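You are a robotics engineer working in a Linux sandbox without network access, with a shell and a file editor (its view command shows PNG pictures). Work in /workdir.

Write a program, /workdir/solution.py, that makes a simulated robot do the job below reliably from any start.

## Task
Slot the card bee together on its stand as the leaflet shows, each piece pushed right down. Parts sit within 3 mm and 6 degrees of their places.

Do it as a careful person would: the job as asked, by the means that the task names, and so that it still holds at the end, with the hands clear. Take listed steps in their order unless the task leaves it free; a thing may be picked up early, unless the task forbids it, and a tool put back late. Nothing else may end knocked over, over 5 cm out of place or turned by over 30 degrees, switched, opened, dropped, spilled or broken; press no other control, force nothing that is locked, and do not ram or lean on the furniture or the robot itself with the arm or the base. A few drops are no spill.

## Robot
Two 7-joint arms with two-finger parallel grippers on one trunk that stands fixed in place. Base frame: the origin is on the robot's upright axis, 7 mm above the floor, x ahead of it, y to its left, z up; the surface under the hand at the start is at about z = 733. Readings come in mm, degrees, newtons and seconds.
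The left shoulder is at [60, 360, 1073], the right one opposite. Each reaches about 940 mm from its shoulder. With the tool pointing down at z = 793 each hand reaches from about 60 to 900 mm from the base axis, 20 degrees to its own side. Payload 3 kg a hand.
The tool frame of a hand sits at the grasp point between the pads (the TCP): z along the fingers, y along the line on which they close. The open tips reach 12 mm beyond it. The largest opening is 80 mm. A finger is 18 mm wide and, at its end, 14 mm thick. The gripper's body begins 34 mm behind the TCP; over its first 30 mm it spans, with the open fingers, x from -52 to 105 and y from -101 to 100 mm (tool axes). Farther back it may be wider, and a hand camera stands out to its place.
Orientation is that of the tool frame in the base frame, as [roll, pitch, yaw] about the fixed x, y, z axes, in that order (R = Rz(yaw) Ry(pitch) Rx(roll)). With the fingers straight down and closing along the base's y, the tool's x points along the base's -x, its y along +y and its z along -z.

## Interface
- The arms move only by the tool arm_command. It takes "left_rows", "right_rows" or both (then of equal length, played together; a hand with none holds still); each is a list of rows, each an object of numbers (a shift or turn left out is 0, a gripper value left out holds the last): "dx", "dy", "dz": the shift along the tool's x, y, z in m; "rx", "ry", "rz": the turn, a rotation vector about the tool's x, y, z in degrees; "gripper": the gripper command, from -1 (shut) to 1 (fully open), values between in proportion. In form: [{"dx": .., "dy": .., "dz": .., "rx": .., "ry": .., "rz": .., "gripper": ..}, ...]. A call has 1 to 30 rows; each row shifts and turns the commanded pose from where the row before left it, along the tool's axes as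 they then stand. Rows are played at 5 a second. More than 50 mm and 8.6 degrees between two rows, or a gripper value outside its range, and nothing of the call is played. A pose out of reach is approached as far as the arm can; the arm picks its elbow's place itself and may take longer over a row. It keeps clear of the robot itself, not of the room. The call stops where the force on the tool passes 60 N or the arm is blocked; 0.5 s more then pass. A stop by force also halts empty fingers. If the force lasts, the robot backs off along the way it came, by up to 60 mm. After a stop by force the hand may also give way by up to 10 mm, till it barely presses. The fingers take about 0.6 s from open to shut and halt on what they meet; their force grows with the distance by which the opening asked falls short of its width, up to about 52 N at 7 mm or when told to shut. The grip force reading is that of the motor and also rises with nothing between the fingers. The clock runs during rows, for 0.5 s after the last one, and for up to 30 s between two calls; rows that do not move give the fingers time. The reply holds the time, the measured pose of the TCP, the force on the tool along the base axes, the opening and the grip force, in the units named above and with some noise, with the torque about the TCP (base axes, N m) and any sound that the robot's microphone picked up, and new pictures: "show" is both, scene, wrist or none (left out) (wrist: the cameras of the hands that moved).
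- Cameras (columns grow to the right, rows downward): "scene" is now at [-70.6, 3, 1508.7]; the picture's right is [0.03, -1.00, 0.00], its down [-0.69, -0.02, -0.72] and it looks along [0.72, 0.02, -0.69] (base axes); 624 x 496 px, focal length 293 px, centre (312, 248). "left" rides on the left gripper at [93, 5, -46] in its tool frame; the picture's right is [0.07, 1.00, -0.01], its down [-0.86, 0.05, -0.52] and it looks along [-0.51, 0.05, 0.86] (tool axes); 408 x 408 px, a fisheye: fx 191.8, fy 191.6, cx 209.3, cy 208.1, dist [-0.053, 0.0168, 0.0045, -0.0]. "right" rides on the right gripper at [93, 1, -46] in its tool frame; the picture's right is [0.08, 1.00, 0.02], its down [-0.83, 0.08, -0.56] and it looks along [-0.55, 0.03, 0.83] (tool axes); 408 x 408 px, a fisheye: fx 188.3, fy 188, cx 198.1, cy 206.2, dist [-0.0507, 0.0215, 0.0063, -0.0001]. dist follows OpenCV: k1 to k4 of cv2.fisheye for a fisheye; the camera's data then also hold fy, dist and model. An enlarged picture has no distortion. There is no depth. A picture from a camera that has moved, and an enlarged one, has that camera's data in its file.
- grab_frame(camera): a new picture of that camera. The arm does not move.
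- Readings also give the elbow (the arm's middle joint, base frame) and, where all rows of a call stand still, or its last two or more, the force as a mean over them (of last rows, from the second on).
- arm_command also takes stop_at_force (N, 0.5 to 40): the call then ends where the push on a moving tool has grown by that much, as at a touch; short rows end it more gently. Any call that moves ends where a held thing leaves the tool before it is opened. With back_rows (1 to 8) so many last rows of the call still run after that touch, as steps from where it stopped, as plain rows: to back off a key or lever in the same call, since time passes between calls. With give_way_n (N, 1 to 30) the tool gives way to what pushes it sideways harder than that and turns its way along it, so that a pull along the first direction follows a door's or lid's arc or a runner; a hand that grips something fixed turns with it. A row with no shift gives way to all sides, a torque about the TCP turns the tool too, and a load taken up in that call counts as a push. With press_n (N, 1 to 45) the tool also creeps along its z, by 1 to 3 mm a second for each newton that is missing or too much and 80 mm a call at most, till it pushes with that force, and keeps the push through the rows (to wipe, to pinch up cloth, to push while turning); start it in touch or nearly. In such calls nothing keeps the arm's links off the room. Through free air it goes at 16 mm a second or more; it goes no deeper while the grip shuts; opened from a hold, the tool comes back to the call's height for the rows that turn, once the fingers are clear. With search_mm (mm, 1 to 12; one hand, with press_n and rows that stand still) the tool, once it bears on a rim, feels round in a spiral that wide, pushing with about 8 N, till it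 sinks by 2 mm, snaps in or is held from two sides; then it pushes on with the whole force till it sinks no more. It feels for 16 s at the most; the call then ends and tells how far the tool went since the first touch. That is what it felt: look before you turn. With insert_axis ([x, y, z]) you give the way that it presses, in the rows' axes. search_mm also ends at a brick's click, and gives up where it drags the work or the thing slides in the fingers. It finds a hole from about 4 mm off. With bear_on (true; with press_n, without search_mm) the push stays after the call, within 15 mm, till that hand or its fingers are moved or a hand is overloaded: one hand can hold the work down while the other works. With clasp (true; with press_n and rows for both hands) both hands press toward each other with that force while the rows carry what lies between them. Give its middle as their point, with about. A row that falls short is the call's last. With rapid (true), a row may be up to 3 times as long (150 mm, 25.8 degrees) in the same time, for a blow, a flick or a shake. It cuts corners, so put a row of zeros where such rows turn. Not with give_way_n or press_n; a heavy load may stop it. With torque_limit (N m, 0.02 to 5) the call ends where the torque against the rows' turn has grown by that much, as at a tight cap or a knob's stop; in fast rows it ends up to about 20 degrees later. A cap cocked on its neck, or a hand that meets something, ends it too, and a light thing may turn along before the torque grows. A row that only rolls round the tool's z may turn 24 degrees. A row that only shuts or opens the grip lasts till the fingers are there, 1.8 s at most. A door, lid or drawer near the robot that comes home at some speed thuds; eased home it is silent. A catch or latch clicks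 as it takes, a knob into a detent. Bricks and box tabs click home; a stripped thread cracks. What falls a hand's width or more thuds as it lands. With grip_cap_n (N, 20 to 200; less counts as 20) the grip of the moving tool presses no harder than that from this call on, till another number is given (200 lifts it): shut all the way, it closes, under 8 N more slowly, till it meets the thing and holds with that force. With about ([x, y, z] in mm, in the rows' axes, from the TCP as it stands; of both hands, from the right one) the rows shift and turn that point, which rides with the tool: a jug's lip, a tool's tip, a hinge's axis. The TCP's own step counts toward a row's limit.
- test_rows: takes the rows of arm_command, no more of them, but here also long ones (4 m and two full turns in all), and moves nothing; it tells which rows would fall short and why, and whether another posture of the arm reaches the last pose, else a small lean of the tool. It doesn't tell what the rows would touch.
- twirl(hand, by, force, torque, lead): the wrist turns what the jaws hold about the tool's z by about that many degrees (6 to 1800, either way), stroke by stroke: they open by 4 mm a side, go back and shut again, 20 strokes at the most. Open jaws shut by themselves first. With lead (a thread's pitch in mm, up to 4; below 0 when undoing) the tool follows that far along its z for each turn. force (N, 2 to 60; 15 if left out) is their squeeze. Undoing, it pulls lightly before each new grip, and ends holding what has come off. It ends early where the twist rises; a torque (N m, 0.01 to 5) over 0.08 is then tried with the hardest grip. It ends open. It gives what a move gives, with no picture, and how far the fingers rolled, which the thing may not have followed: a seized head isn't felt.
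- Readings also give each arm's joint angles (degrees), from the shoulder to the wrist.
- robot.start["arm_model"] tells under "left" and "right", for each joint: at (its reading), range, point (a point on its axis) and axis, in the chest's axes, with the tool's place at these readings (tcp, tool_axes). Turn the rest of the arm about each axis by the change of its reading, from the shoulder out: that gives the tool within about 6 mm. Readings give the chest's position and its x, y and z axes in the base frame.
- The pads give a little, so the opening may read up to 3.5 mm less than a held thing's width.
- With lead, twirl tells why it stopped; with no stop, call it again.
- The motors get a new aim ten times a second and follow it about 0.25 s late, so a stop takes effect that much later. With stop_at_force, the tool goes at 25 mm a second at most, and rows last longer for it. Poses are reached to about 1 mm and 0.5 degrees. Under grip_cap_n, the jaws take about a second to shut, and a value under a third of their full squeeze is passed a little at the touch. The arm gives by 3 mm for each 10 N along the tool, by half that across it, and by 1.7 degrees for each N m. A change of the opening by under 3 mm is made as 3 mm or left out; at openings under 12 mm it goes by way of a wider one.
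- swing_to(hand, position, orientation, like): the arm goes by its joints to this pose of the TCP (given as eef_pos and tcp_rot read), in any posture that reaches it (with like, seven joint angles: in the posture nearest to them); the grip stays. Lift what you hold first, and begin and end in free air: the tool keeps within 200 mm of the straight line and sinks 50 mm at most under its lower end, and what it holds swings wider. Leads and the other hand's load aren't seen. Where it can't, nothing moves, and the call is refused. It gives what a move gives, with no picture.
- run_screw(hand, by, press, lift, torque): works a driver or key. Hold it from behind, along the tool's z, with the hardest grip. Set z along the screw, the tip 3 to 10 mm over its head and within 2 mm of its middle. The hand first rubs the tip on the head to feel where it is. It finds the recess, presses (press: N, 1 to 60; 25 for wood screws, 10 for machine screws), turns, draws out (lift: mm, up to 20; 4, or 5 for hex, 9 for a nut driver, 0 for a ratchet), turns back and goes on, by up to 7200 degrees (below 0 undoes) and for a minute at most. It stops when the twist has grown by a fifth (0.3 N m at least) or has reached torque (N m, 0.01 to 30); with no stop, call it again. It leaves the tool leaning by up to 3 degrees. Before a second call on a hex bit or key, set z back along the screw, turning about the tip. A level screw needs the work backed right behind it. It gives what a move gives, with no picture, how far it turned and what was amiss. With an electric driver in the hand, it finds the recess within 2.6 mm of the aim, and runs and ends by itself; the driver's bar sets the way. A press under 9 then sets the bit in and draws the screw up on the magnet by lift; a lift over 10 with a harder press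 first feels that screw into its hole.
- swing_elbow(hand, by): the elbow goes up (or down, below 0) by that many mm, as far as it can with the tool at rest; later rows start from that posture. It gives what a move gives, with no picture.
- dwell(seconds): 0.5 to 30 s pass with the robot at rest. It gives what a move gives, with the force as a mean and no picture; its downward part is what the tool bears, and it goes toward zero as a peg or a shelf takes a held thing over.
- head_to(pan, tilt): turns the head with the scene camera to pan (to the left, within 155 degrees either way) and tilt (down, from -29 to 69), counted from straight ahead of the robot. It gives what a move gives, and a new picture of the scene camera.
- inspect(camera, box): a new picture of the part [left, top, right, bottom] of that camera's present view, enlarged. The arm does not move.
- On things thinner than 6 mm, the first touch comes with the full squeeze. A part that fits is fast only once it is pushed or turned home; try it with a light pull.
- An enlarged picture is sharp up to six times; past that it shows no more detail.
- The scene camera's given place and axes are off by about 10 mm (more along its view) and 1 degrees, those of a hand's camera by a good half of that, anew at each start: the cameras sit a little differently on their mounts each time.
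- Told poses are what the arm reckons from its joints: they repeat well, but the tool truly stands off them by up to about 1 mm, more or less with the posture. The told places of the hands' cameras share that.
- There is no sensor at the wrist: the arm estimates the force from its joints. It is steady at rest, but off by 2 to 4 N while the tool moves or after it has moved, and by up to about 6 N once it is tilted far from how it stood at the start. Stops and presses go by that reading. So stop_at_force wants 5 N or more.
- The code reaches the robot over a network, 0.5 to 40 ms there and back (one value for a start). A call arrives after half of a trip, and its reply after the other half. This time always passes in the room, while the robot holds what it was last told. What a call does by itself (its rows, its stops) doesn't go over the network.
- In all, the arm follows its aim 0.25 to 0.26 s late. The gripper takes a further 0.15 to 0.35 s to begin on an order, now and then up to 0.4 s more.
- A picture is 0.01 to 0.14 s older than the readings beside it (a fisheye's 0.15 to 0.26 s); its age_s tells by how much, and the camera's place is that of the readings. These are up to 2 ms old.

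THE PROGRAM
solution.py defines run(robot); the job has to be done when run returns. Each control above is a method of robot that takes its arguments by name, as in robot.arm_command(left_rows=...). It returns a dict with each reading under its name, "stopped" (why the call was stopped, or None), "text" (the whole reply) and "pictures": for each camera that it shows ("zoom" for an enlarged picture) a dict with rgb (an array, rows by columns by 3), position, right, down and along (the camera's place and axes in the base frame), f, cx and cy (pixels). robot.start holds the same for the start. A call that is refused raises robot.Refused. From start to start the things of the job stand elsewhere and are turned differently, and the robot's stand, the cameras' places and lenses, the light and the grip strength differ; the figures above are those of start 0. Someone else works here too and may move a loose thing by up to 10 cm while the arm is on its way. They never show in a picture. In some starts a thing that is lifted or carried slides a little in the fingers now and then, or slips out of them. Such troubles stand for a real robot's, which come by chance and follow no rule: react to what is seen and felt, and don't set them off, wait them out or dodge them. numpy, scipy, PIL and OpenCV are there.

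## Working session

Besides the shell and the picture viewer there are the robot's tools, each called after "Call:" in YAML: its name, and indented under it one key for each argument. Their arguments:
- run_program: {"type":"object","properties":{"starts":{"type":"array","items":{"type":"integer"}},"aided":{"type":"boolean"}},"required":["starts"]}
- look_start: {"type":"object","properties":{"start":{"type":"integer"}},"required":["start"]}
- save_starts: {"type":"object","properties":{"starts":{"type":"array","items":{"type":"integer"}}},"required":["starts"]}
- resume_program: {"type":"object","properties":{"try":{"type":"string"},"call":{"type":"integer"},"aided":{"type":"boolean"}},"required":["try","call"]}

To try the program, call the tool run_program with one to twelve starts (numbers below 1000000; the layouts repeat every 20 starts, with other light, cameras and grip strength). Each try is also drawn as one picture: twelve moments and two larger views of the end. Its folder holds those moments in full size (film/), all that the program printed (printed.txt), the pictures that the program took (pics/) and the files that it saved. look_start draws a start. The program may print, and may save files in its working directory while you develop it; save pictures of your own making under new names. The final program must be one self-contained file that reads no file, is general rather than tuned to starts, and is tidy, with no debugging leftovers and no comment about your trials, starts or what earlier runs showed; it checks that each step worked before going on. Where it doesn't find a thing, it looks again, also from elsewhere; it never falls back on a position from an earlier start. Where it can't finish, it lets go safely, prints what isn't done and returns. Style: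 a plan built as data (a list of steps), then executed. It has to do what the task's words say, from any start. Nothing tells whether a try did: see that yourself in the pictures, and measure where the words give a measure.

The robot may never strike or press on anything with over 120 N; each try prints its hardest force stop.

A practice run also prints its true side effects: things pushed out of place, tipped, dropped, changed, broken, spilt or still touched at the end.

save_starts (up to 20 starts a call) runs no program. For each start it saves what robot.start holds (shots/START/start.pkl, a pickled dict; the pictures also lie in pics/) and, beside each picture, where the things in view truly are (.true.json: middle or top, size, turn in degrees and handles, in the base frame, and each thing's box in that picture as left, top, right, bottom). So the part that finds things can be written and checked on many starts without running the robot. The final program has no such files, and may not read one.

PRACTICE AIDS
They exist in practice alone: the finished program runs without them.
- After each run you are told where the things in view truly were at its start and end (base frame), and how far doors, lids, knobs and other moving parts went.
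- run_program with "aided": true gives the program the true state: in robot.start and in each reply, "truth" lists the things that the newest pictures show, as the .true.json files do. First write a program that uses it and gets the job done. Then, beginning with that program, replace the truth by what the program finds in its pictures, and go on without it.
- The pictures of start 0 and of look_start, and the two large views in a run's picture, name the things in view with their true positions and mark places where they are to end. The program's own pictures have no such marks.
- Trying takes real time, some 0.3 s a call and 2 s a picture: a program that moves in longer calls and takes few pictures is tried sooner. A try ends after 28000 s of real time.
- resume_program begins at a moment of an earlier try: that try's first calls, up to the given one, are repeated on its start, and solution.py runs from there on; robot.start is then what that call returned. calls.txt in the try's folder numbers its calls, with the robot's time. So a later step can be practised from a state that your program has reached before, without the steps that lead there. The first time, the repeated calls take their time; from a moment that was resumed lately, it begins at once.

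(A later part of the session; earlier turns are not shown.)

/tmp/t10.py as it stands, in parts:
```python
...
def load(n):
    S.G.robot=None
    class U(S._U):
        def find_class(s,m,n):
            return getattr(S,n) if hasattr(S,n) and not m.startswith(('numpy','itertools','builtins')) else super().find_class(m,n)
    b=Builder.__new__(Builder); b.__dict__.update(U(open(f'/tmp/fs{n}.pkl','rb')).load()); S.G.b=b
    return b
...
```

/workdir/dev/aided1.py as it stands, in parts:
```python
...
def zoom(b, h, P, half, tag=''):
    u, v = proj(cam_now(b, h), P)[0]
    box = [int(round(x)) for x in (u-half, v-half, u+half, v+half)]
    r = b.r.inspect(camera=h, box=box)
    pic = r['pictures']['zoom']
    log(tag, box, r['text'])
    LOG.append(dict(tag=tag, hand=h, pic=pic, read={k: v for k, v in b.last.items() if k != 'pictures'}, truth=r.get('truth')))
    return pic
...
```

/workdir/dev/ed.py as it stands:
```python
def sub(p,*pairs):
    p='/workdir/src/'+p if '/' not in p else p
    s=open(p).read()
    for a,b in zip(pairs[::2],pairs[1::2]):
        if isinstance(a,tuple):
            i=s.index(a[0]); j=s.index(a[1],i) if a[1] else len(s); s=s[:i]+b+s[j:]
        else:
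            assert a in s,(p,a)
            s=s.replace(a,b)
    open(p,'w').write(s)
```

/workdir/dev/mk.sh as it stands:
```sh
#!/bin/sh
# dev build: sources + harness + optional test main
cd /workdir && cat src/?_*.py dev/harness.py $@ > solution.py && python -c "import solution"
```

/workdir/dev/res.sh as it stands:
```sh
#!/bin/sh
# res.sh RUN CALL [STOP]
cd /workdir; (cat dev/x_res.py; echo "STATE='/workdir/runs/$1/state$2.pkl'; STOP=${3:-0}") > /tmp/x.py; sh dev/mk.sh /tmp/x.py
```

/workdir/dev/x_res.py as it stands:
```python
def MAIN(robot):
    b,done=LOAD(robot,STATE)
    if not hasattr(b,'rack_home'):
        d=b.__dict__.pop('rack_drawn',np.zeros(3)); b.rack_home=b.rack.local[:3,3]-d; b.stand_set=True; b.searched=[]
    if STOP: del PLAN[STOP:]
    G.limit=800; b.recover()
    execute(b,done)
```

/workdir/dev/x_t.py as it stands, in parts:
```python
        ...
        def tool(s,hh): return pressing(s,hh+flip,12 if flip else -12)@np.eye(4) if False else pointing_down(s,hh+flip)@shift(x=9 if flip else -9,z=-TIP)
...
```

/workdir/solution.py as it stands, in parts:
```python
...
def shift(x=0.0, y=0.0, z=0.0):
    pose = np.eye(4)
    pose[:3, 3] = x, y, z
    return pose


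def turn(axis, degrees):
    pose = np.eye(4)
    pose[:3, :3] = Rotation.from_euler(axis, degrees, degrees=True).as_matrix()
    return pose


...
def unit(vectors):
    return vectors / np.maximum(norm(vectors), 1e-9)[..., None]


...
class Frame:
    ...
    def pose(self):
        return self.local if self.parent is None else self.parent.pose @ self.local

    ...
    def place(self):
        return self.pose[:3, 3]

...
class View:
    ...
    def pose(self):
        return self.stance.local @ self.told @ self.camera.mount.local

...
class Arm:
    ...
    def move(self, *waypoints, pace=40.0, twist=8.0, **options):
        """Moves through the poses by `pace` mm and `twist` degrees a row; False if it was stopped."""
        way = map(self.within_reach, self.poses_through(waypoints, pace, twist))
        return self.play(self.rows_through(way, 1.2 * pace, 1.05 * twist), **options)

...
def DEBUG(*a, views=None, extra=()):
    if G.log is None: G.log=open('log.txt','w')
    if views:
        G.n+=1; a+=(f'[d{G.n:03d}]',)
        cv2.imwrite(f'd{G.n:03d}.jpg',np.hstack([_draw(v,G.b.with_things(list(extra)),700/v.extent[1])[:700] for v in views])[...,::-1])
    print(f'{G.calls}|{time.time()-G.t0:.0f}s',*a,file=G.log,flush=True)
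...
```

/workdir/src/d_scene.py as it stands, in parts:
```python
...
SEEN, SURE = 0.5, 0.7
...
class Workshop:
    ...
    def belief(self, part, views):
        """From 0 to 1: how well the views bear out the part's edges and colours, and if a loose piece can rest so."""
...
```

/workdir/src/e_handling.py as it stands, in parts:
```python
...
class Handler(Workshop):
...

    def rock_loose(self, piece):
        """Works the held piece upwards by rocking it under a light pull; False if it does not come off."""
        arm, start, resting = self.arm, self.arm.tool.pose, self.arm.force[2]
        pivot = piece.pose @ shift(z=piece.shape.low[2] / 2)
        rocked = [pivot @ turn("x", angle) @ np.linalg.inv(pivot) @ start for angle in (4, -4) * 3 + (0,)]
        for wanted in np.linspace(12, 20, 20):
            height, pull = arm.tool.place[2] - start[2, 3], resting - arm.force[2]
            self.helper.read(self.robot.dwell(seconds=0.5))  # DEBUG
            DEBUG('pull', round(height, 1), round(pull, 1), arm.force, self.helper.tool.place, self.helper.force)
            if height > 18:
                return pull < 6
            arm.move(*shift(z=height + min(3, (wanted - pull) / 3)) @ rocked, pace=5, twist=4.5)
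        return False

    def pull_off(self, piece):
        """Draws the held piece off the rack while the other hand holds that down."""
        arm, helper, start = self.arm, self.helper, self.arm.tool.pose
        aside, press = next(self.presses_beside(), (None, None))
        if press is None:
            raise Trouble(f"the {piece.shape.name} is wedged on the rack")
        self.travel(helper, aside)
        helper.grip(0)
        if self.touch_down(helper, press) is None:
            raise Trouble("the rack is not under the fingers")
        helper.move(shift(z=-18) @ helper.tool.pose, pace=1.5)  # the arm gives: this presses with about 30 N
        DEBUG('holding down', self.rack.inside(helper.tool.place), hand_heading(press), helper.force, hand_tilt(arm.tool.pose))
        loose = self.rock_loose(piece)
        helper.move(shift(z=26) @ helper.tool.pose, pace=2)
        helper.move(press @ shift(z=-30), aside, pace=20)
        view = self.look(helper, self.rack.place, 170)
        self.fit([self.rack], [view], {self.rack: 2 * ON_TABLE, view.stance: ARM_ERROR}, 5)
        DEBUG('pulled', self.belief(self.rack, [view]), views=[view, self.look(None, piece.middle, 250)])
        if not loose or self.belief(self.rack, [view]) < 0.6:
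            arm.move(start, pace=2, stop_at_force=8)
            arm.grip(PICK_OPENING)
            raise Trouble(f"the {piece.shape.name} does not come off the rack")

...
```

View /workdir/runs/045_start415/d002.jpg

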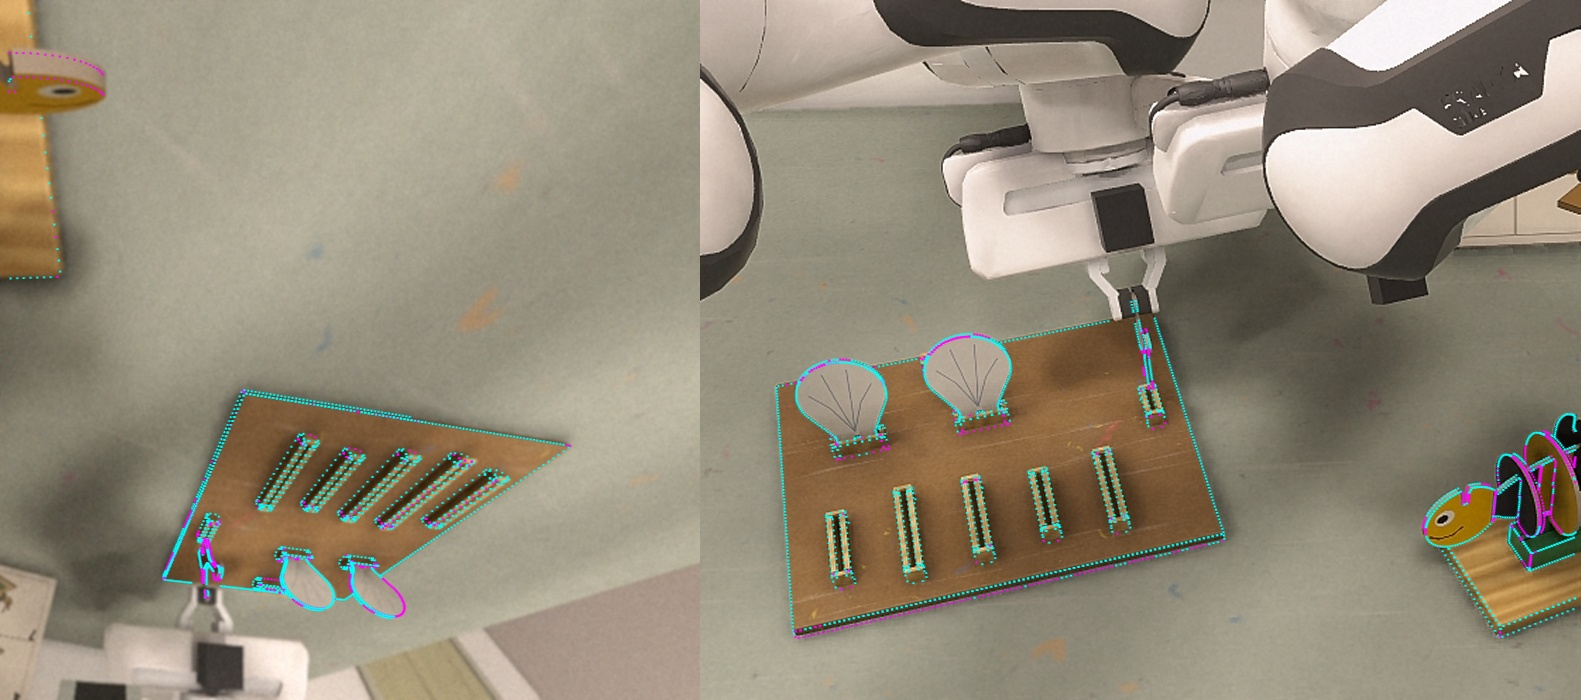

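```bash
cd /workdir && ls runs/045_start415/pics/*zoom.png runs/042_start415/pics/*zoom.png | head -20; python - <<'E'
import cv2,glob,numpy as np
out=[]
for r in ('045','042'):
    f=sorted(glob.glob(f'runs/{r}_start415/pics/*zoom.png'))
    im=cv2.imread(f[2]); s=im.shape[0]/700
    if r=='045': c=im[int(490*s):int(630*s),int(140*s):int(280*s)]; out.append(cv2.resize(c,(500,500),interpolation=cv2.INTER_CUBIC))
    im=cv2.imread(f[3]); s=im.shape[0]/700
    c=im[int(280*s):int(450*s),int(360*s):int(530*s)]; out.append(cv2.resize(c,(500,500),interpolation=cv2.INTER_CUBIC))
cv2.imwrite('tmp/z.png',np.hstack(out))
E
```

```text
runs/042_start415/pics/347_zoom.png
runs/042_start415/pics/354_zoom.png
runs/042_start415/pics/357_zoom.png
runs/042_start415/pics/375_zoom.png
runs/042_start415/pics/376_zoom.png
runs/042_start415/pics/380_zoom.png
runs/042_start415/pics/384_zoom.png
runs/042_start415/pics/386_zoom.png
runs/042_start415/pics/389_zoom.png
runs/042_start415/pics/391_zoom.png
runs/042_start415/pics/407_zoom.png
runs/042_start415/pics/408_zoom.png
runs/045_start415/pics/347_zoom.png
runs/045_start415/pics/354_zoom.png
runs/045_start415/pics/357_zoom.png
runs/045_start415/pics/399_zoom.png
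runs/045_start415/pics/400_zoom.png
runs/045_start415/pics/413_zoom.png
runs/045_start415/pics/414_zoom.png
```

View /workdir/tmp/z.png

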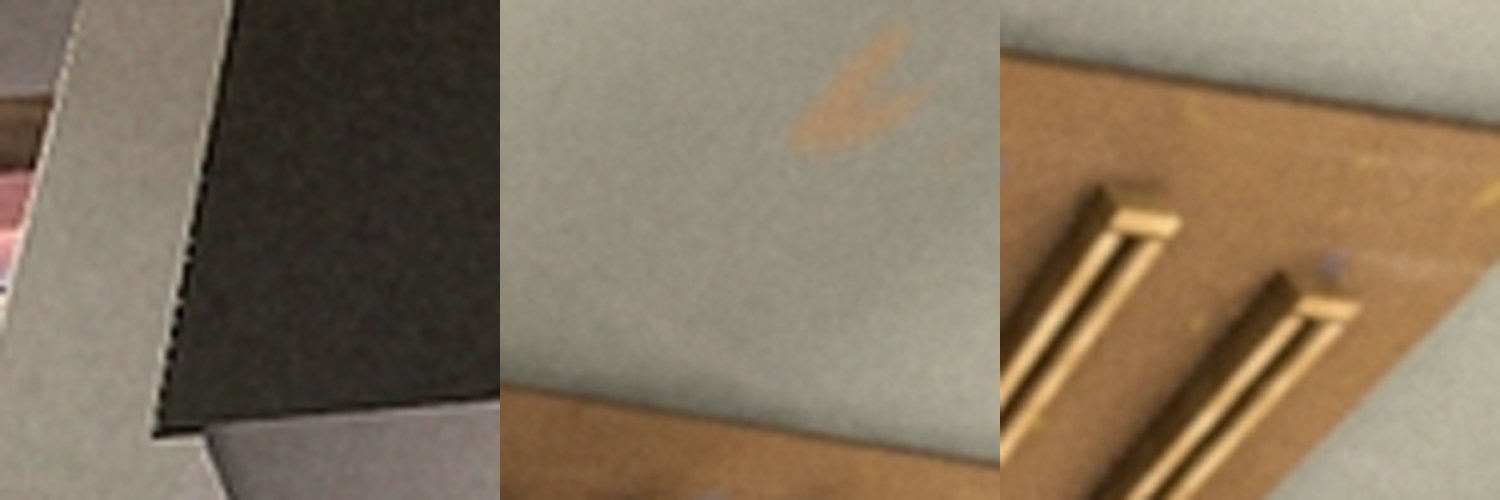

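```bash
cd /workdir && python - <<'E'
import cv2,glob,numpy as np
out=[]
for r in ('045','042'):
    f=sorted(glob.glob(f'runs/{r}_start415/pics/*zoom.png'))
    im=cv2.imread(f[3]); s=im.shape[0]/700
    if r=='045': c=im[int(490*s):int(630*s),int(140*s):int(280*s)]; out.append(cv2.resize(c,(450,450),interpolation=cv2.INTER_CUBIC))
    im=cv2.imread(f[4]); s=im.shape[0]/700
    c=im[int(280*s):int(450*s),int(360*s):int(530*s)]; out.append(cv2.resize(c,(450,450),interpolation=cv2.INTER_CUBIC))
cv2.imwrite('tmp/z.png',np.hstack(out))
E
python -c "
import json
for n in (399,): print(json.load(open(f'/workdir/runs/045_start415/pics/{n}_zoom.json'))['position'])"; tail -n +16 runs/045_start415/log.txt | cut -c1-330 | head -5
```

```text
[527.3, -11.6, 984.5]
43|226s pull 17.1 14.7 [  4.7   2.6 -13.7] [661.6 142.8 758.3] [-4.8 -0.6 26.7]
45|241s pull 18.2 16.0 [  6.6   1.1 -15. ] [661.3 143.2 758.4] [-5.7 -0.8 26.1]
50|253s pulled 0.8402888 [d002]
51|255s   ! arm_command {'stop_at_force': 8} left joints allow a turn about the tool's z of: [70.0, -280.0] stopped in row 6 (left hand): the force on the tool changed by as much as was asked; the commanded pose now lies on the row's line, as far along as the tool got [723.5, 166.0, 814.4] [1.6, -2.1, 0.5] 2.4
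52|256s TROUBLE the feeler piece does not come off the rack
```

View /workdir/tmp/z.png

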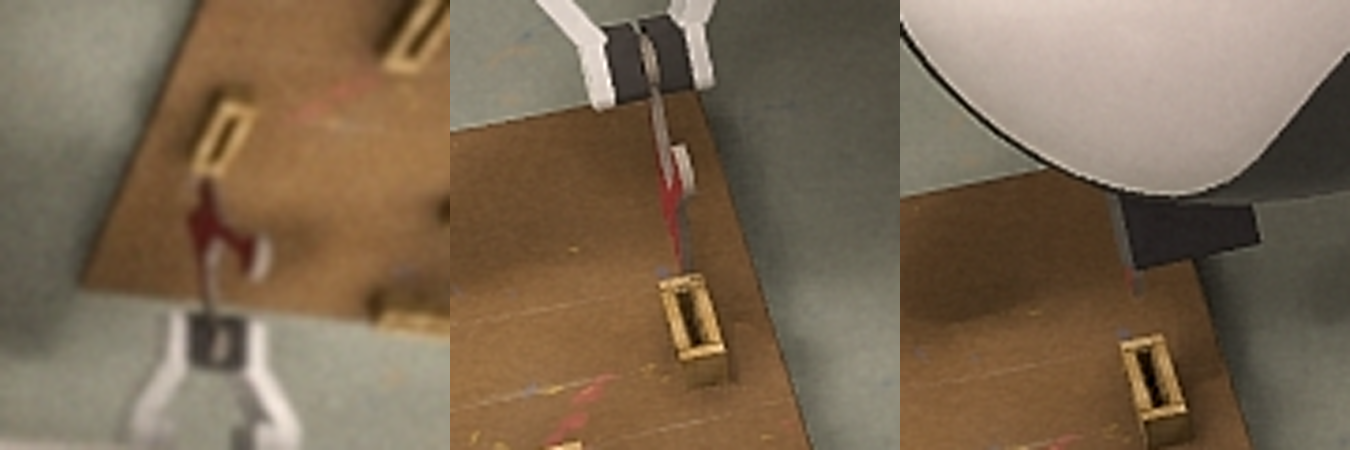

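```bash
cd /workdir && python - <<'E'
import sys; sys.path.insert(0,'dev')
from ed import sub
sub('e_handling.py',
("    def rock_loose","    def pull_off"),
'''    def rock_loose(self, piece):
        """Works the held piece upwards by rocking it under a light pull; False if it does not come off."""
        arm, start, resting = self.arm, self.arm.tool.place, self.arm.force
        pivot = piece.local @ shift(z=piece.shape.low[2] / 2)
        rocking = [pivot @ turn("x", angle) @ np.linalg.inv(pivot) for angle in (4, -4) * 2 + (0,)]
        line = arm.tool.pose[:3, :3] @ unit(pivot[:3, 3])
        for wanted in np.linspace(12, 21, 24):
            pull = arm.force - resting
            DEBUG('pull', arm.tool.place - start, pull, line.round(2).tolist())
            if arm.tool.place[2] > start[2] + 24:
                return pull @ line < 7
            arm.move(*shift(*(pull - wanted * line) / 5) @ arm.tool.pose @ rocking, pace=5, twist=4.5)
        return False

''')
E
sh dev/res.sh 039_start415 308 10 && sed -i 's/G.limit=800; b.recover()/G.limit=85/' solution.py
```

```text
(no output)
```

Call:
resume_program:
  try: "039_start415"
  call: 308

```text
start 415: the program ran to its end; ended at 570 s after 86 calls; force stops 0; side effects: none; picture: runs/046_start415/film.png
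truly, at the start (base frame, mm): bee stand middle [677.0, -206.0, 752.0], turned -94.0 degrees; card bee body middle [778.0, 146.0, 787.0], turned -73.0 degrees; small black card disc middle [594.0, 182.0, 769.0], turned 108.0 degrees; yellow card disc middle [622.0, 111.0, 775.0], turned 111.0 degrees; large black card disc middle [608.0, 140.0, 779.0], turned 108.0 degrees; yellow card disc middle [650.0, 13.0, 775.0], turned 108.0 degrees; small black card disc middle [636.0, 56.0, 769.0], turned 108.0 degrees; card wing middle [691.0, 194.0, 784.0], turned -72.0 degrees; card wing middle [718.0, 114.0, 784.0], turned -72.0 degrees; card feeler piece middle [744.0, -1.0, 775.0], turned 107.0 degrees; bee parts rack middle [685.0, 103.0, 748.0], turned -72.0 degrees
truly, at the end (base frame, mm): bee stand middle [562.0, -125.0, 752.0], turned -65.0 degrees; card bee body middle [562.0, -124.0, 793.0], turned -65.0 degrees; small black card disc middle [547.0, -93.0, 812.0], turned 115.0 degrees; yellow card disc middle [557.0, -114.0, 813.0], turned 116.0 degrees; large black card disc middle [567.0, -136.0, 813.0], turned 115.0 degrees; yellow card disc middle [577.0, -157.0, 813.0], turned -65.0 degrees; small black card disc middle [587.0, -179.0, 812.0], turned 115.0 degrees; card wing middle [649.0, 354.0, 784.0], turned -72.0 degrees; card wing middle [675.0, 274.0, 784.0], turned -72.0 degrees; card feeler piece middle [531.0, -57.0, 841.0], turned -65.0 degrees; bee parts rack middle [642.0, 263.0, 748.0], turned -72.0 degrees
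.limit: raise SystemError('call limit')
                        ^^^^^^^^^^^^^^^^^^^^^^^^^^^^^^^
SystemError: call limit
```

```bash
cd /workdir && cut -c1-160 runs/046_start415/log.txt | grep -v "'stop_at_force': [0-9.]*} left" | grep -E "pull|holding|!|seated|sight"
```

```text
19|31s   ! arm_command {'stop_at_force': 6} right joints allow a turn about the tool's z of: [110.0, -260.0] stopped in row 13 (right hand): the force on the to
20|39s holding down [124.2 -22.8  22.1] -161.98112607728183 [-8.9 -9.2 31.1] 25.100745164695986
20|39s pull [0. 0. 0.] [0. 0. 0.] [-0.4, -0.13, -0.91]
21|47s pull [1.  1.2 0.6] [ 2.3  4.1 -2.7] [-0.4, -0.13, -0.91]
22|55s pull [1.9 1.7 1.5] [ 0.6  3.4 -8.5] [-0.4, -0.13, -0.91]
23|62s pull [2.7 2.5 2.2] [-1.5  1.7 -9.3] [-0.4, -0.13, -0.91]
24|69s pull [3.4 3.  2.9] [-2.4  1.3 -7.8] [-0.4, -0.13, -0.91]
25|77s pull [3.5 3.3 3.4] [-1.6 -0.3 -9.4] [-0.4, -0.13, -0.91]
26|85s pull [4.  3.3 4.4] [-4.2  0.2 -8.3] [-0.4, -0.13, -0.91]
27|93s pull [4.6 3.7 5. ] [ -4.1   0.2 -10.3] [-0.4, -0.13, -0.91]
28|101s pull [4.3 4.  5.8] [ -3.5  -0.4 -10.2] [-0.4, -0.13, -0.91]
29|108s pull [5.  4.3 6.5] [ -4.9  -2.5 -10.3] [-0.4, -0.13, -0.91]
30|115s pull [5.9 4.3 9.5] [-3.9 -0.2 -0.8] [-0.4, -0.13, -0.91]
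31|122s pull [ 8.5  6.6 12.5] [ 2.   2.2 -4.4] [-0.4, -0.13, -0.91]
32|130s pull [ 9.   7.6 13.4] [ 1.4  2.7 -6.9] [-0.4, -0.13, -0.91]
33|138s pull [10.8  7.  14.4] [ 1.2  0.1 -9.6] [-0.4, -0.13, -0.91]
34|145s pull [13.1  8.1 16.8] [ 2.   1.7 -9. ] [-0.4, -0.13, -0.91]
35|153s pull [15.6  9.1 22.3] [ 2.7  1.1 -0.8] [-0.4, -0.13, -0.91]
36|159s pull [16.   8.6 23.3] [ 0.8  1.7 -0.2] [-0.4, -0.13, -0.91]
37|166s pull [17.3 10.1 25.9] [ 0.5 -0.6 -0.9] [-0.4, -0.13, -0.91]
42|177s pulled 0.8426638 [d002]
52|201s sight [ 0.1 -0.3  0.1  0.   0.  -0.3] [-3.2  0.1 -0.1 -0.1  0.1  0.1] [-0.3  0.2 -0.  -0.4 -0.3  0.1] [-0.5 -0.4  0.6] [0.83, 0.85, 0.81, 0.81] [d004]
57|206s sight [-0.2  0.1  0.2  0.   0.  -0.1] [ 1.5 -0.2  1.6 -0.1 -0.1  0.1] [ 0.1 -0.   0.1  0.1 -0.1  0. ] [ 0.3  0.3 -0.2] [0.83, 0.81, 0.88, 0.69] [d005]
69|220s seated [-0.  -0.7  0.1 -0.3 -0.2 -5.5] False [0.83, 0.75, 0.85, 0.89, 0.88, 0.91, 0.87, 0.91] [d006]
```

```bash
cd /workdir && python - <<'E'
import sys; sys.path.insert(0,'dev')
from ed import sub
sub('e_handling.py',
("        for wanted in np.linspace(12, 21, 24):","    def pull_off"),
'''        for wanted in np.linspace(12, 21, 24):
            height, pull = arm.tool.place[2] - start[2], arm.force - resting
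            DEBUG('pull', arm.tool.place - start, pull)
            if height > 22 or (height > 7 and pull @ line < 5):
                break
            arm.move(*shift(*(pull - wanted * line) / 5) @ arm.tool.pose @ rocking, pace=5, twist=4.5)
        return arm.move(shift(z=20) @ arm.tool.pose, pace=1.5, stop_at_force=12)

''',
"if not loose or self.belief(self.rack, [view]) < 0.6:","if not loose or self.belief(self.rack, [view]) < SEEN:")
E
sh dev/mk.sh
```

```text
(no output)
```

Call:
run_program:
  starts: [515,500,501,502,503,504,505,506,507,517,518,519]

```text
start 515: the program ran to its end; ended at 1562 s after 874 calls; force stops 0; side effects: none; picture: runs/047_start515/film.png
truly, at the start (base frame, mm): bee stand middle [677.0, -206.0, 752.0], turned -94.0 degrees; card bee body middle [778.0, 146.0, 787.0], turned -73.0 degrees; small black card disc middle [594.0, 182.0, 769.0], turned 108.0 degrees; yellow card disc middle [622.0, 111.0, 775.0], turned 111.0 degrees; large black card disc middle [608.0, 140.0, 779.0], turned 108.0 degrees; yellow card disc middle [650.0, 13.0, 775.0], turned 108.0 degrees; small black card disc middle [636.0, 56.0, 769.0], turned 108.0 degrees; card wing middle [691.0, 194.0, 784.0], turned -72.0 degrees; card wing middle [718.0, 114.0, 784.0], turned -72.0 degrees; card feeler piece middle [744.0, -1.0, 775.0], turned 107.0 degrees; bee parts rack middle [685.0, 103.0, 748.0], turned -72.0 degrees; crimper frame middle [912.0, -249.0, 1418.0], turned -87.0 degrees
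truly, at the end (base frame, mm): bee stand middle [552.0, -130.0, 752.0], turned -66.0 degrees; card bee body middle [551.0, -129.0, 793.0], turned -66.0 degrees; small black card disc middle [537.0, -97.0, 812.0], turned 114.0 degrees; yellow card disc middle [566.0, -162.0, 813.0], turned 114.0 degrees; large black card disc middle [556.0, -141.0, 813.0], turned 114.0 degrees; yellow card disc middle [546.0, -119.0, 813.0], turned 114.0 degrees; small black card disc middle [576.0, -184.0, 812.0], turned 114.0 degrees; card wing middle [571.0, -134.0, 860.0], turned -66.0 degrees; card wing middle [541.0, -147.0, 860.0], turned -66.0 degrees; card feeler piece middle [520.0, -61.0, 841.0], turned -66.0 degrees
large disc onto the middle: the large black disc was not found
rear yellow disc: the yellow disc is not where it was

start 500: the program ran to its end; ended at 577 s after 398 calls; force stops 0; side effects: none; picture: runs/047_start500/film.png
truly, at the start (base frame, mm): bee stand middle [772.0, -199.0, 748.0], turned -87.0 degrees; card bee body middle [773.0, 155.0, 782.0], turned -80.0 degrees; small black card disc middle [597.0, 191.0, 764.0], turned 106.0 degrees; yellow card disc middle [620.0, 110.0, 770.0], turned 106.0 degrees; large black card disc middle [608.0, 150.0, 774.0], turned 106.0 degrees; yellow card disc middle [643.0, 28.0, 770.0], turned 106.0 degrees; small black card disc middle [638.0, 57.0, 764.0], turned 113.0 degrees; card wing middle [690.0, 198.0, 779.0], turned -74.0 degrees; card wing middle [711.0, 121.0, 779.0], turned -74.0 degrees; card feeler piece middle [717.0, 16.0, 770.0], turned -79.0 degrees; bee parts rack middle [679.0, 112.0, 744.0], turned -74.0 degrees
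truly, at the end (base frame, mm): bee stand middle [492.0, -189.0, 748.0], turned -65.0 degrees; card bee body middle [492.0, -188.0, 788.0], turned -65.0 degrees; small black card disc middle [478.0, -158.0, 805.0], turned -65.0 degrees; yellow card disc middle [488.0, -179.0, 806.0], turned -65.0 degrees; large black card disc middle [497.0, -199.0, 806.0], turned 114.0 degrees; yellow card disc middle [507.0, -220.0, 806.0], turned -65.0 degrees; small black card disc middle [517.0, -240.0, 805.0], turned -65.0 degrees; card wing middle [512.0, -193.0, 851.0], turned -66.0 degrees; card wing middle [483.0, -205.0, 851.0], turned -66.0 degrees; card feeler piece middle [462.0, -124.0, 833.0], turned 116.0 degrees

start 501: the program did not end by itself; ended at 52 s after 40 calls; force stops 0; side effects: none; picture: runs/047_start501/film.png
truly, at the start (base frame, mm): bee stand middle [718.0, -176.0, 765.0], turned -139.0 degrees; card bee body middle [787.0, 164.0, 800.0], turned -77.0 degrees; small black card disc middle [617.0, 218.0, 782.0], turned 103.0 degrees; yellow card disc middle [639.0, 143.0, 788.0], turned 108.0 degrees; large black card disc middle [627.0, 176.0, 792.0], turned 103.0 degrees; yellow card disc middle [657.0, 47.0, 788.0], turned 103.0 degrees; small black card disc middle [647.0, 90.0, 782.0], turned 103.0 degrees; card wing middle [714.0, 221.0, 797.0], turned -77.0 degrees; card wing middle [733.0, 140.0, 797.0], turned -77.0 degrees; card feeler piece middle [735.0, 22.0, 787.0], turned -75.0 degrees; bee parts rack middle [699.0, 132.0, 761.0], turned -77.0 degrees; bee leaflet middle [956.0, -137.0, 882.0], turned -95.0 degrees
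truly, at the end (base frame, mm): bee stand middle [718.0, -176.0, 765.0], turned -139.0 degrees; card bee body middle [787.0, 164.0, 800.0], turned -77.0 degrees; small black card disc middle [617.0, 218.0, 782.0], turned 103.0 degrees; yellow card disc middle [639.0, 143.0, 788.0], turned 108.0 degrees; large black card disc middle [627.0, 176.0, 792.0], turned 103.0 degrees; yellow card disc middle [657.0, 47.0, 788.0], turned 103.0 degrees; small black card disc middle [647.0, 90.0, 782.0], turned 103.0 degrees; card wing middle [714.0, 221.0, 797.0], turned -77.0 degrees; card wing middle [733.0, 140.0, 797.0], turned -77.0 degrees; card feeler piece middle [735.0, 22.0, 787.0], turned -75.0 degrees; bee leaflet middle [956.0, -137.0, 882.0], turned -95.0 degrees; bee parts rack middle [699.0, 132.0, 761.0], turned -77.0 degrees

start 502: the program ran to its end; ended at 2196 s after 1299 calls; force stops 0; side effects: none; picture: runs/047_start502/film.png
truly, at the start (base frame, mm): bee stand middle [724.0, -183.0, 755.0], turned -76.0 degrees; card bee body middle [858.0, 87.0, 789.0], turned -105.0 degrees; small black card disc middle [734.0, 221.0, 771.0], turned 72.0 degrees; yellow card disc middle [707.0, 139.0, 777.0], turned 72.0 degrees; large black card disc middle [721.0, 180.0, 781.0], turned 72.0 degrees; yellow card disc middle [688.0, 65.0, 777.0], turned 66.0 degrees; small black card disc middle [692.0, 110.0, 771.0], turned 62.0 degrees; card wing middle [817.0, 174.0, 786.0], turned -108.0 degrees; card wing middle [792.0, 96.0, 786.0], turned -108.0 degrees; card feeler piece middle [744.0, 2.0, 777.0], turned 69.0 degrees; bee parts rack middle [759.0, 107.0, 751.0], turned -108.0 degrees
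truly, at the end (base frame, mm): bee stand middle [593.0, -97.0, 755.0], turned -69.0 degrees; card bee body middle [593.0, -96.0, 795.0], turned -69.0 degrees; small black card disc middle [581.0, -65.0, 813.0], turned 111.0 degrees; yellow card disc middle [589.0, -86.0, 814.0], turned 111.0 degrees; large black card disc middle [598.0, -108.0, 814.0], turned 114.0 degrees; yellow card disc middle [606.0, -129.0, 814.0], turned 111.0 degrees; small black card disc middle [614.0, -151.0, 813.0], turned 111.0 degrees; card wing middle [613.0, -101.0, 859.0], turned -68.0 degrees; card wing middle [835.0, 123.0, 741.0], turned -7.0 degrees; card feeler piece middle [567.0, -29.0, 841.0], turned 111.0 degrees
body into the stand: the left arm was stopped on its way
check what the wings will cover: the fingers met something at the body
near wing: the left arm was stopped on its way
near wing: there is no room for the fingers at the wing
near wing: there is no room for the fingers at the wing
near wing: there is no room for the fingers at the wing
near wing: there is no room for the fingers at the wing
near wing: there is no room for the fingers at the wing
near wing: there is no room for the fingers at the wing
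near wing: there is no room for the fingers at the wing
Not done: near wing; slide the rack back; check the whole bee

start 503: the program ran to its end; ended at 2601 s after 1338 calls; force stops 0; side effects: none; picture: runs/047_start503/film.png
truly, at the start (base frame, mm): bee stand middle [666.0, -46.0, 747.0], turned -93.0 degrees; card bee body middle [720.0, 214.0, 782.0], turned -92.0 degrees; small black card disc middle [572.0, 315.0, 763.0], turned 99.0 degrees; yellow card disc middle [582.0, 218.0, 770.0], turned 92.0 degrees; large black card disc middle [579.0, 250.0, 773.0], turned 84.0 degrees; yellow card disc middle [585.0, 141.0, 770.0], turned 87.0 degrees; small black card disc middle [587.0, 165.0, 763.0], turned 98.0 degrees; card wing middle [673.0, 289.0, 779.0], turned -88.0 degrees; card wing middle [676.0, 207.0, 779.0], turned -88.0 degrees; card feeler piece middle [655.0, 93.0, 769.0], turned 92.0 degrees; bee parts rack middle [642.0, 206.0, 743.0], turned -88.0 degrees
truly, at the end (base frame, mm): bee stand middle [532.0, -152.0, 747.0], turned -65.0 degrees; card bee body middle [531.0, -151.0, 787.0], turned -66.0 degrees; small black card disc middle [517.0, -121.0, 805.0], turned -66.0 degrees; yellow card disc middle [546.0, -184.0, 806.0], turned -66.0 degrees; large black card disc middle [536.0, -163.0, 806.0], turned 113.0 degrees; yellow card disc middle [527.0, -142.0, 806.0], turned 114.0 degrees; small black card disc middle [555.0, -205.0, 805.0], turned -66.0 degrees; card wing middle [552.0, -156.0, 852.0], turned -67.0 degrees; card wing middle [522.0, -169.0, 852.0], turned -66.0 degrees; card feeler piece middle [501.0, -85.0, 834.0], turned 114.0 degrees
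front yellow disc: the left arm was stopped on its way
near wing: the left arm was stopped on its way
near wing: there is no room for the fingers at the wing
near wing: there is no room for the fingers at the wing
near wing: there is no room for the fingers at the wing
near wing: the wing did not slide along
near wing: the left arm was stopped on its way

start 504: the program did not end by itself; ended at 54 s after 40 calls; force stops 0; side effects: none; picture: runs/047_start504/film.png
truly, at the start (base frame, mm): bee stand middle [653.0, -367.0, 753.0], turned -61.0 degrees; card bee body middle [825.0, -108.0, 789.0], turned -105.0 degrees; small black card disc middle [663.0, 2.0, 770.0], turned 84.0 degrees; yellow card disc middle [654.0, -88.0, 777.0], turned 84.0 degrees; large black card disc middle [656.0, -34.0, 781.0], turned 83.0 degrees; yellow card disc middle [645.0, -179.0, 777.0], turned 84.0 degrees; small black card disc middle [649.0, -134.0, 770.0], turned -95.0 degrees; card wing middle [758.0, -27.0, 786.0], turned -96.0 degrees; card wing middle [750.0, -113.0, 786.0], turned -96.0 degrees; card feeler piece middle [709.0, -244.0, 776.0], turned 65.0 degrees; bee parts rack middle [715.0, -110.0, 749.0], turned -96.0 degrees
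truly, at the end (base frame, mm): bee stand middle [653.0, -367.0, 753.0], turned -61.0 degrees; card bee body middle [825.0, -108.0, 789.0], turned -105.0 degrees; small black card disc middle [663.0, 2.0, 770.0], turned 84.0 degrees; yellow card disc middle [654.0, -88.0, 777.0], turned 84.0 degrees; large black card disc middle [656.0, -34.0, 781.0], turned 83.0 degrees; yellow card disc middle [645.0, -179.0, 777.0], turned 84.0 degrees; small black card disc middle [649.0, -134.0, 770.0], turned -95.0 degrees; card wing middle [758.0, -27.0, 786.0], turned -96.0 degrees; card wing middle [750.0, -113.0, 786.0], turned -96.0 degrees; card feeler piece middle [709.0, -244.0, 776.0], turned 65.0 degrees; bee leaflet middle [964.0, -335.0, 869.0], turned -100.0 degrees; bee parts rack middle [715.0, -110.0, 749.0], turned -96.0 degrees

start 505: the program ran to its end; ended at 567 s after 404 calls; force stops 0; side effects: none; picture: runs/047_start505/film.png
truly, at the start (base frame, mm): bee stand middle [646.0, -96.0, 747.0], turned -96.0 degrees; card bee body middle [696.0, 231.0, 780.0], turned -76.0 degrees; small black card disc middle [542.0, 269.0, 762.0], turned 89.0 degrees; yellow card disc middle [554.0, 200.0, 769.0], turned 104.0 degrees; large black card disc middle [544.0, 241.0, 772.0], turned 104.0 degrees; yellow card disc middle [582.0, 108.0, 769.0], turned 99.0 degrees; small black card disc middle [570.0, 148.0, 762.0], turned 98.0 degrees; card wing middle [626.0, 284.0, 777.0], turned -76.0 degrees; card wing middle [644.0, 208.0, 777.0], turned -76.0 degrees; card feeler piece middle [654.0, 107.0, 768.0], turned 108.0 degrees; bee parts rack middle [613.0, 200.0, 743.0], turned -76.0 degrees; crimper frame middle [835.0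, -133.0, 1412.0], turned -86.0 degrees; bee leaflet middle [907.0, 16.0, 864.0], turned -87.0 degrees; top plate middle [809.0, -329.0, 1376.0], turned -86.0 degrees; upper roller middle [878.0, -319.0, 1384.0], turned -59.0 degrees
truly, at the end (base frame, mm): bee stand middle [501.0, -181.0, 747.0], turned -65.0 degrees; card bee body middle [501.0, -180.0, 786.0], turned -65.0 degrees; small black card disc middle [487.0, -150.0, 803.0], turned 115.0 degrees; yellow card disc middle [497.0, -170.0, 804.0], turned 115.0 degrees; large black card disc middle [506.0, -190.0, 804.0], turned 113.0 degrees; yellow card disc middle [515.0, -211.0, 804.0], turned 115.0 degrees; small black card disc middle [525.0, -231.0, 803.0], turned -65.0 degrees; card wing middle [521.0, -184.0, 848.0], turned -68.0 degrees; card wing middle [492.0, -196.0, 848.0], turned -65.0 degrees; card feeler piece middle [472.0, -116.0, 830.0], turned -65.0 degrees

start 506: the program ran to its end; ended at 709 s after 492 calls; force stops 0; side effects: none; picture: runs/047_start506/film.png
truly, at the start (base frame, mm): bee stand middle [757.0, -151.0, 753.0], turned -99.0 degrees; card bee body middle [847.0, 178.0, 789.0], turned -79.0 degrees; small black card disc middle [661.0, 232.0, 770.0], turned 105.0 degrees; yellow card disc middle [684.0, 144.0, 776.0], turned 105.0 degrees; large black card disc middle [664.0, 198.0, 780.0], turned 109.0 degrees; yellow card disc middle [707.0, 57.0, 776.0], turned 105.0 degrees; small black card disc middle [695.0, 100.0, 770.0], turned 105.0 degrees; card wing middle [760.0, 237.0, 786.0], turned -75.0 degrees; card wing middle [782.0, 154.0, 786.0], turned -75.0 degrees; card feeler piece middle [787.0, 33.0, 776.0],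 turned -75.0 degrees; bee parts rack middle [748.0, 145.0, 749.0], turned -75.0 degrees
truly, at the end (base frame, mm): bee stand middle [602.0, -71.0, 753.0], turned -65.0 degrees; card bee body middle [601.0, -70.0, 795.0], turned -65.0 degrees; small black card disc middle [586.0, -39.0, 814.0], turned 114.0 degrees; yellow card disc middle [596.0, -61.0, 814.0], turned 115.0 degrees; large black card disc middle [607.0, -82.0, 815.0], turned 117.0 degrees; yellow card disc middle [617.0, -104.0, 814.0], turned 115.0 degrees; small black card disc middle [627.0, -126.0, 814.0], turned 115.0 degrees; card wing middle [622.0, -74.0, 862.0], turned -64.0 degrees; card wing middle [592.0, -90.0, 862.0], turned -63.0 degrees; card feeler piece middle [569.0, -2.0, 843.0], turned -65.0 degrees

start 507: the program did not end by itself; ended at 52 s after 40 calls; force stops 0; side effects: none; picture: runs/047_start507/film.png
truly, at the start (base frame, mm): bee stand middle [651.0, -301.0, 751.0], turned -99.0 degrees; card bee body middle [758.0, 7.0, 789.0], turned -94.0 degrees; small black card disc middle [598.0, 120.0, 769.0], turned 86.0 degrees; yellow card disc middle [591.0, 23.0, 776.0], turned 86.0 degrees; large black card disc middle [594.0, 72.0, 780.0], turned 86.0 degrees; yellow card disc middle [584.0, -73.0, 776.0], turned 86.0 degrees; small black card disc middle [585.0, -34.0, 769.0], turned 83.0 degrees; card wing middle [700.0, 91.0, 786.0], turned -94.0 degrees; card wing middle [693.0, 0.0, 786.0], turned -94.0 degrees; card feeler piece middle [659.0, -114.0, 775.0], turned 90.0 degrees; bee parts rack middle [656.0, 3.0, 746.0], turned -94.0 degrees; bee leaflet middle [907.0, -232.0, 866.0], turned -91.0 degrees
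truly, at the end (base frame, mm): bee stand middle [651.0, -301.0, 751.0], turned -99.0 degrees; card bee body middle [758.0, 7.0, 789.0], turned -94.0 degrees; small black card disc middle [598.0, 120.0, 769.0], turned 86.0 degrees; yellow card disc middle [591.0, 23.0, 776.0], turned 86.0 degrees; large black card disc middle [594.0, 72.0, 780.0], turned 86.0 degrees; yellow card disc middle [584.0, -73.0, 776.0], turned 86.0 degrees; small black card disc middle [585.0, -34.0, 769.0], turned 83.0 degrees; card wing middle [700.0, 91.0, 786.0], turned -94.0 degrees; card wing middle [693.0, 0.0, 786.0], turned -94.0 degrees; card feeler piece middle [659.0, -114.0, 775.0], turned 90.0 degrees; bee leaflet middle [907.0, -232.0, 866.0], turned -91.0 degrees; bee parts rack middle [656.0, 3.0, 746.0], turned -94.0 degrees

start 517: the program ran to its end; ended at 1080 s after 692 calls; force stops 0; side effects: none; picture: runs/047_start517/film.png
truly, at the start (base frame, mm): bee stand middle [597.0, -189.0, 748.0], turned -112.0 degrees; card bee body middle [771.0, 78.0, 785.0], turned -100.0 degrees; small black card disc middle [624.0, 206.0, 766.0], turned -104.0 degrees; yellow card disc middle [602.0, 116.0, 773.0], turned 76.0 degrees; large black card disc middle [613.0, 161.0, 776.0], turned 76.0 degrees; yellow card disc middle [579.0, 25.0, 773.0], turned 76.0 degrees; small black card disc middle [590.0, 70.0, 766.0], turned 76.0 degrees; card wing middle [717.0, 162.0, 782.0], turned -104.0 degrees; card wing middle [695.0, 77.0, 782.0], turned -104.0 degrees; card feeler piece middle [641.0, -36.0, 772.0], turned 76.0 degrees; bee parts rack middle [660.0, 85.0, 744.0], turned -104.0 degrees; crimper frame middle [814.0, -268.0,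 1410.0], turned -96.0 degrees; bee leaflet middle [892.0, -199.0, 864.0], turned -98.0 degrees; top plate middle [754.0, -458.0, 1375.0], turned -96.0 degrees
truly, at the end (base frame, mm): bee stand middle [431.0, -231.0, 748.0], turned -65.0 degrees; card bee body middle [431.0, -230.0, 792.0], turned -65.0 degrees; small black card disc middle [415.0, -197.0, 811.0], turned -65.0 degrees; yellow card disc middle [426.0, -220.0, 812.0], turned 115.0 degrees; large black card disc middle [437.0, -242.0, 812.0], turned 114.0 degrees; yellow card disc middle [447.0, -265.0, 812.0], turned 115.0 degrees; small black card disc middle [457.0, -287.0, 811.0], turned 115.0 degrees; card wing middle [452.0, -234.0, 861.0], turned -65.0 degrees; card wing middle [421.0, -249.0, 861.0], turned 116.0 degrees; card feeler piece middle [398.0, -160.0, 841.0], turned 115.0 degrees; thumb nut middle [734.0, -626.0, 1368.0], turned -96.0 degrees; thumb nut middle [739.0, -577.0, 1368.0], turned -96.0 degrees
near wing: the wing is not where it was
near wing: the left arm was stopped on its way
near wing: the wing was not found
near wing: the wing was not found

start 518: the program ran to its end; ended at 1280 s after 764 calls; force stops 0; side effects: none; picture: runs/047_start518/film.png
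truly, at the start (base frame, mm): bee stand middle [645.0, -124.0, 755.0], turned -62.0 degrees; card bee body middle [691.0, 213.0, 791.0], turned -73.0 degrees; small black card disc middle [517.0, 242.0, 772.0], turned 89.0 degrees; yellow card disc middle [540.0, 171.0, 779.0], turned -73.0 degrees; large black card disc middle [527.0, 214.0, 783.0], turned 107.0 degrees; yellow card disc middle [573.0, 76.0, 779.0], turned 111.0 degrees; small black card disc middle [553.0, 128.0, 772.0], turned -73.0 degrees; card wing middle [612.0, 266.0, 788.0], turned -73.0 degrees; card wing middle [637.0, 185.0, 788.0], turned -73.0 degrees; card feeler piece middle [642.0, 75.0, 778.0], turned 122.0 degrees; bee parts rack middle [603.0, 175.0, 751.0], turned -73.0 degrees; crimper frame middle [850.0, -159.0, 1421.0], turned -86.0 degrees; bee leaflet middle [921.0, -11.0, 872.0], turned -87.0 degrees
truly, at the end (base frame, mm): bee stand middle [499.0, -180.0, 755.0], turned -65.0 degrees; card bee body middle [499.0, -179.0, 797.0], turned -64.0 degrees; small black card disc middle [484.0, -148.0, 816.0], turned 116.0 degrees; yellow card disc middle [494.0, -169.0, 817.0], turned -64.0 degrees; large black card disc middle [504.0, -191.0, 817.0], turned 115.0 degrees; yellow card disc middle [515.0, -212.0, 817.0], turned -64.0 degrees; small black card disc middle [244.0, 718.0, 741.0], turned 3.0 degrees; card wing middle [612.0, 266.0, 788.0], turned -73.0 degrees; card wing middle [637.0, 185.0, 788.0], turned -73.0 degrees; card feeler piece middle [642.0, 75.0, 778.0], turned 122.0 degrees
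rear small disc: the left arm was stopped on its way
rear small disc: the left arm was stopped on its way
rear small disc: the small black disc was not found
rear small disc: the small black disc was not found
rear small disc: the left arm was stopped on its way
rear small disc: the small black disc was not found
rear small disc: the small black disc was not found
rear small disc: the small black disc was not found
Not done: rear small disc; feelers onto the head; check what the wings will cover; far wing; near wing; slide the rack back; check the whole bee

start 519: the program ran to its end; ended at 766 s after 524 calls; force stops 0; side effects: bee wing0 on the floor; picture: runs/047_start519/film.png
truly, at the start (base frame, mm): bee stand middle [722.0, -169.0, 755.0], turned -117.0 degrees; card bee body middle [790.0, 119.0, 792.0], turned -92.0 degrees; small black card disc middle [636.0, 220.0, 772.0], turned 88.0 degrees; yellow card disc middle [632.0, 130.0, 779.0], turned 88.0 degrees; large black card disc middle [636.0, 184.0, 783.0], turned 85.0 degrees; yellow card disc middle [628.0, 39.0, 779.0], turned 88.0 degrees; small black card disc middle [630.0, 84.0, 772.0], turned 88.0 degrees; card wing middle [732.0, 196.0, 789.0], turned -92.0 degrees; card wing middle [729.0, 111.0, 789.0], turned -92.0 degrees; card feeler piece middle [699.0, -7.0, 778.0], turned 90.0 degrees; bee parts rack middle [694.0, 112.0, 751.0], turned -92.0 degrees; bee leaflet middle [985.0, -132.0, 872.0], turned -88.0 degrees
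truly, at the end (base frame, mm): bee stand middle [512.0, -152.0, 755.0], turned -38.0 degrees; card bee body middle [512.0, -151.0, 798.0], turned -38.0 degrees; small black card disc middle [484.0, -129.0, 817.0], turned 142.0 degrees; yellow card disc middle [504.0, -143.0, 817.0], turned 142.0 degrees; large black card disc middle [523.0, -158.0, 817.0], turned 142.0 degrees; yellow card disc middle [542.0, -173.0, 817.0], turned 142.0 degrees; small black card disc middle [561.0, -188.0, 817.0], turned 142.0 degrees; card wing middle [394.0, 1040.0, 1.0], turned 55.0 degrees; card wing middle [458.0, 749.0, 758.0], turned 11.0 degrees; card feeler piece middle [453.0, -103.0, 846.0], turned 142.0 degrees; bee parts rack middle [431.0, 658.0, 751.0], turned -92.0 degrees
feelers onto the head: the body is not where it should be
feelers onto the head: the stand was not found again
feelers onto the head: the stand was not found again
feelers onto the head: the stand was not found again
far wing: the wing is not where it was
far wing: the rack was not found again
far wing: the rack was not found again
far wing: the rack was not found again
far wing: the rack was not found again
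far wing: the rack was not found again
far wing: the rack was not found again
far wing: the rack was not found again
Not done: far wing; near wing; slide the rack back; check the whole bee
```

```bash
cd /workdir; ls runs | tail -14; grep -n "did not slide" src/*.py solution.py runs/047_start503/solution.py; for s in 501 504 507; do echo == $s; cat runs/047_start$s/printed.txt | tail -5; tail -4 runs/047_start$s/log.txt | cut -c1-220; tail -2 runs/047_start$s/calls.txt; done; free -m; cmp solution.py runs/047_start503/solution.py
```

```text
045_start415
046_start415
047_start500
047_start501
047_start502
047_start503
047_start504
047_start505
047_start506
047_start507
047_start515
047_start517
047_start518
047_start519
src/e_handling.py:281:            raise Trouble(f"the {piece.shape.name} did not slide along")
solution.py:1649:            raise Trouble(f"the {piece.shape.name} did not slide along")
runs/047_start503/solution.py:1649:            raise Trouble(f"the {piece.shape.name} did not slide along")
== 501
0|0s ===== find the things 
17|43s pads left [ 7.3 -1.1 -1.6 -0.2 -0.2 -0.5] [0.69, 0.69, 0.69, 0.67, 0.28, 0.26, 0.24, 0.21]
24|70s pads right [-8.3 -1.4 -3.3 -0.3 -0.   0.6] [0.65, 0.65, 0.65, 0.61, 0.29, 0.25, 0.23, 0.22]
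39 52.4 s arm_command
40 52.4 s inspect
== 504
0|0s ===== find the things 
17|42s pads left [ 2.   2.9  5.1 -0.3  0.1 -0.1] [0.63, 0.63, 0.63, 0.47, 0.46, 0.35, 0.34, 0.3]
24|70s pads right [ 4.1  0.7 -0.3 -0.4  0.4 -0.5] [0.69, 0.69, 0.69, 0.38, 0.28, 0.28, 0.28, 0.27]
39 54.2 s arm_command
40 54.3 s inspect
== 507
0|0s ===== find the things 
17|19s pads left [ 0.1  1.9 -7.9  0.1 -0.   0.5] [0.61, 0.6, 0.6, 0.59, 0.59, 0.33, 0.28, 0.26]
24|35s pads right [-0.5  1.9  7.7 -0.3 -0.   0.2] [0.7, 0.7, 0.7, 0.7, 0.7, 0.44, 0.43, 0.33]
39 52.3 s arm_command
40 52.3 s inspect
               total        used        free      shared  buff/cache   available
Mem:            3984         325        3733          13          99        3659
Swap:              0           0           0
```

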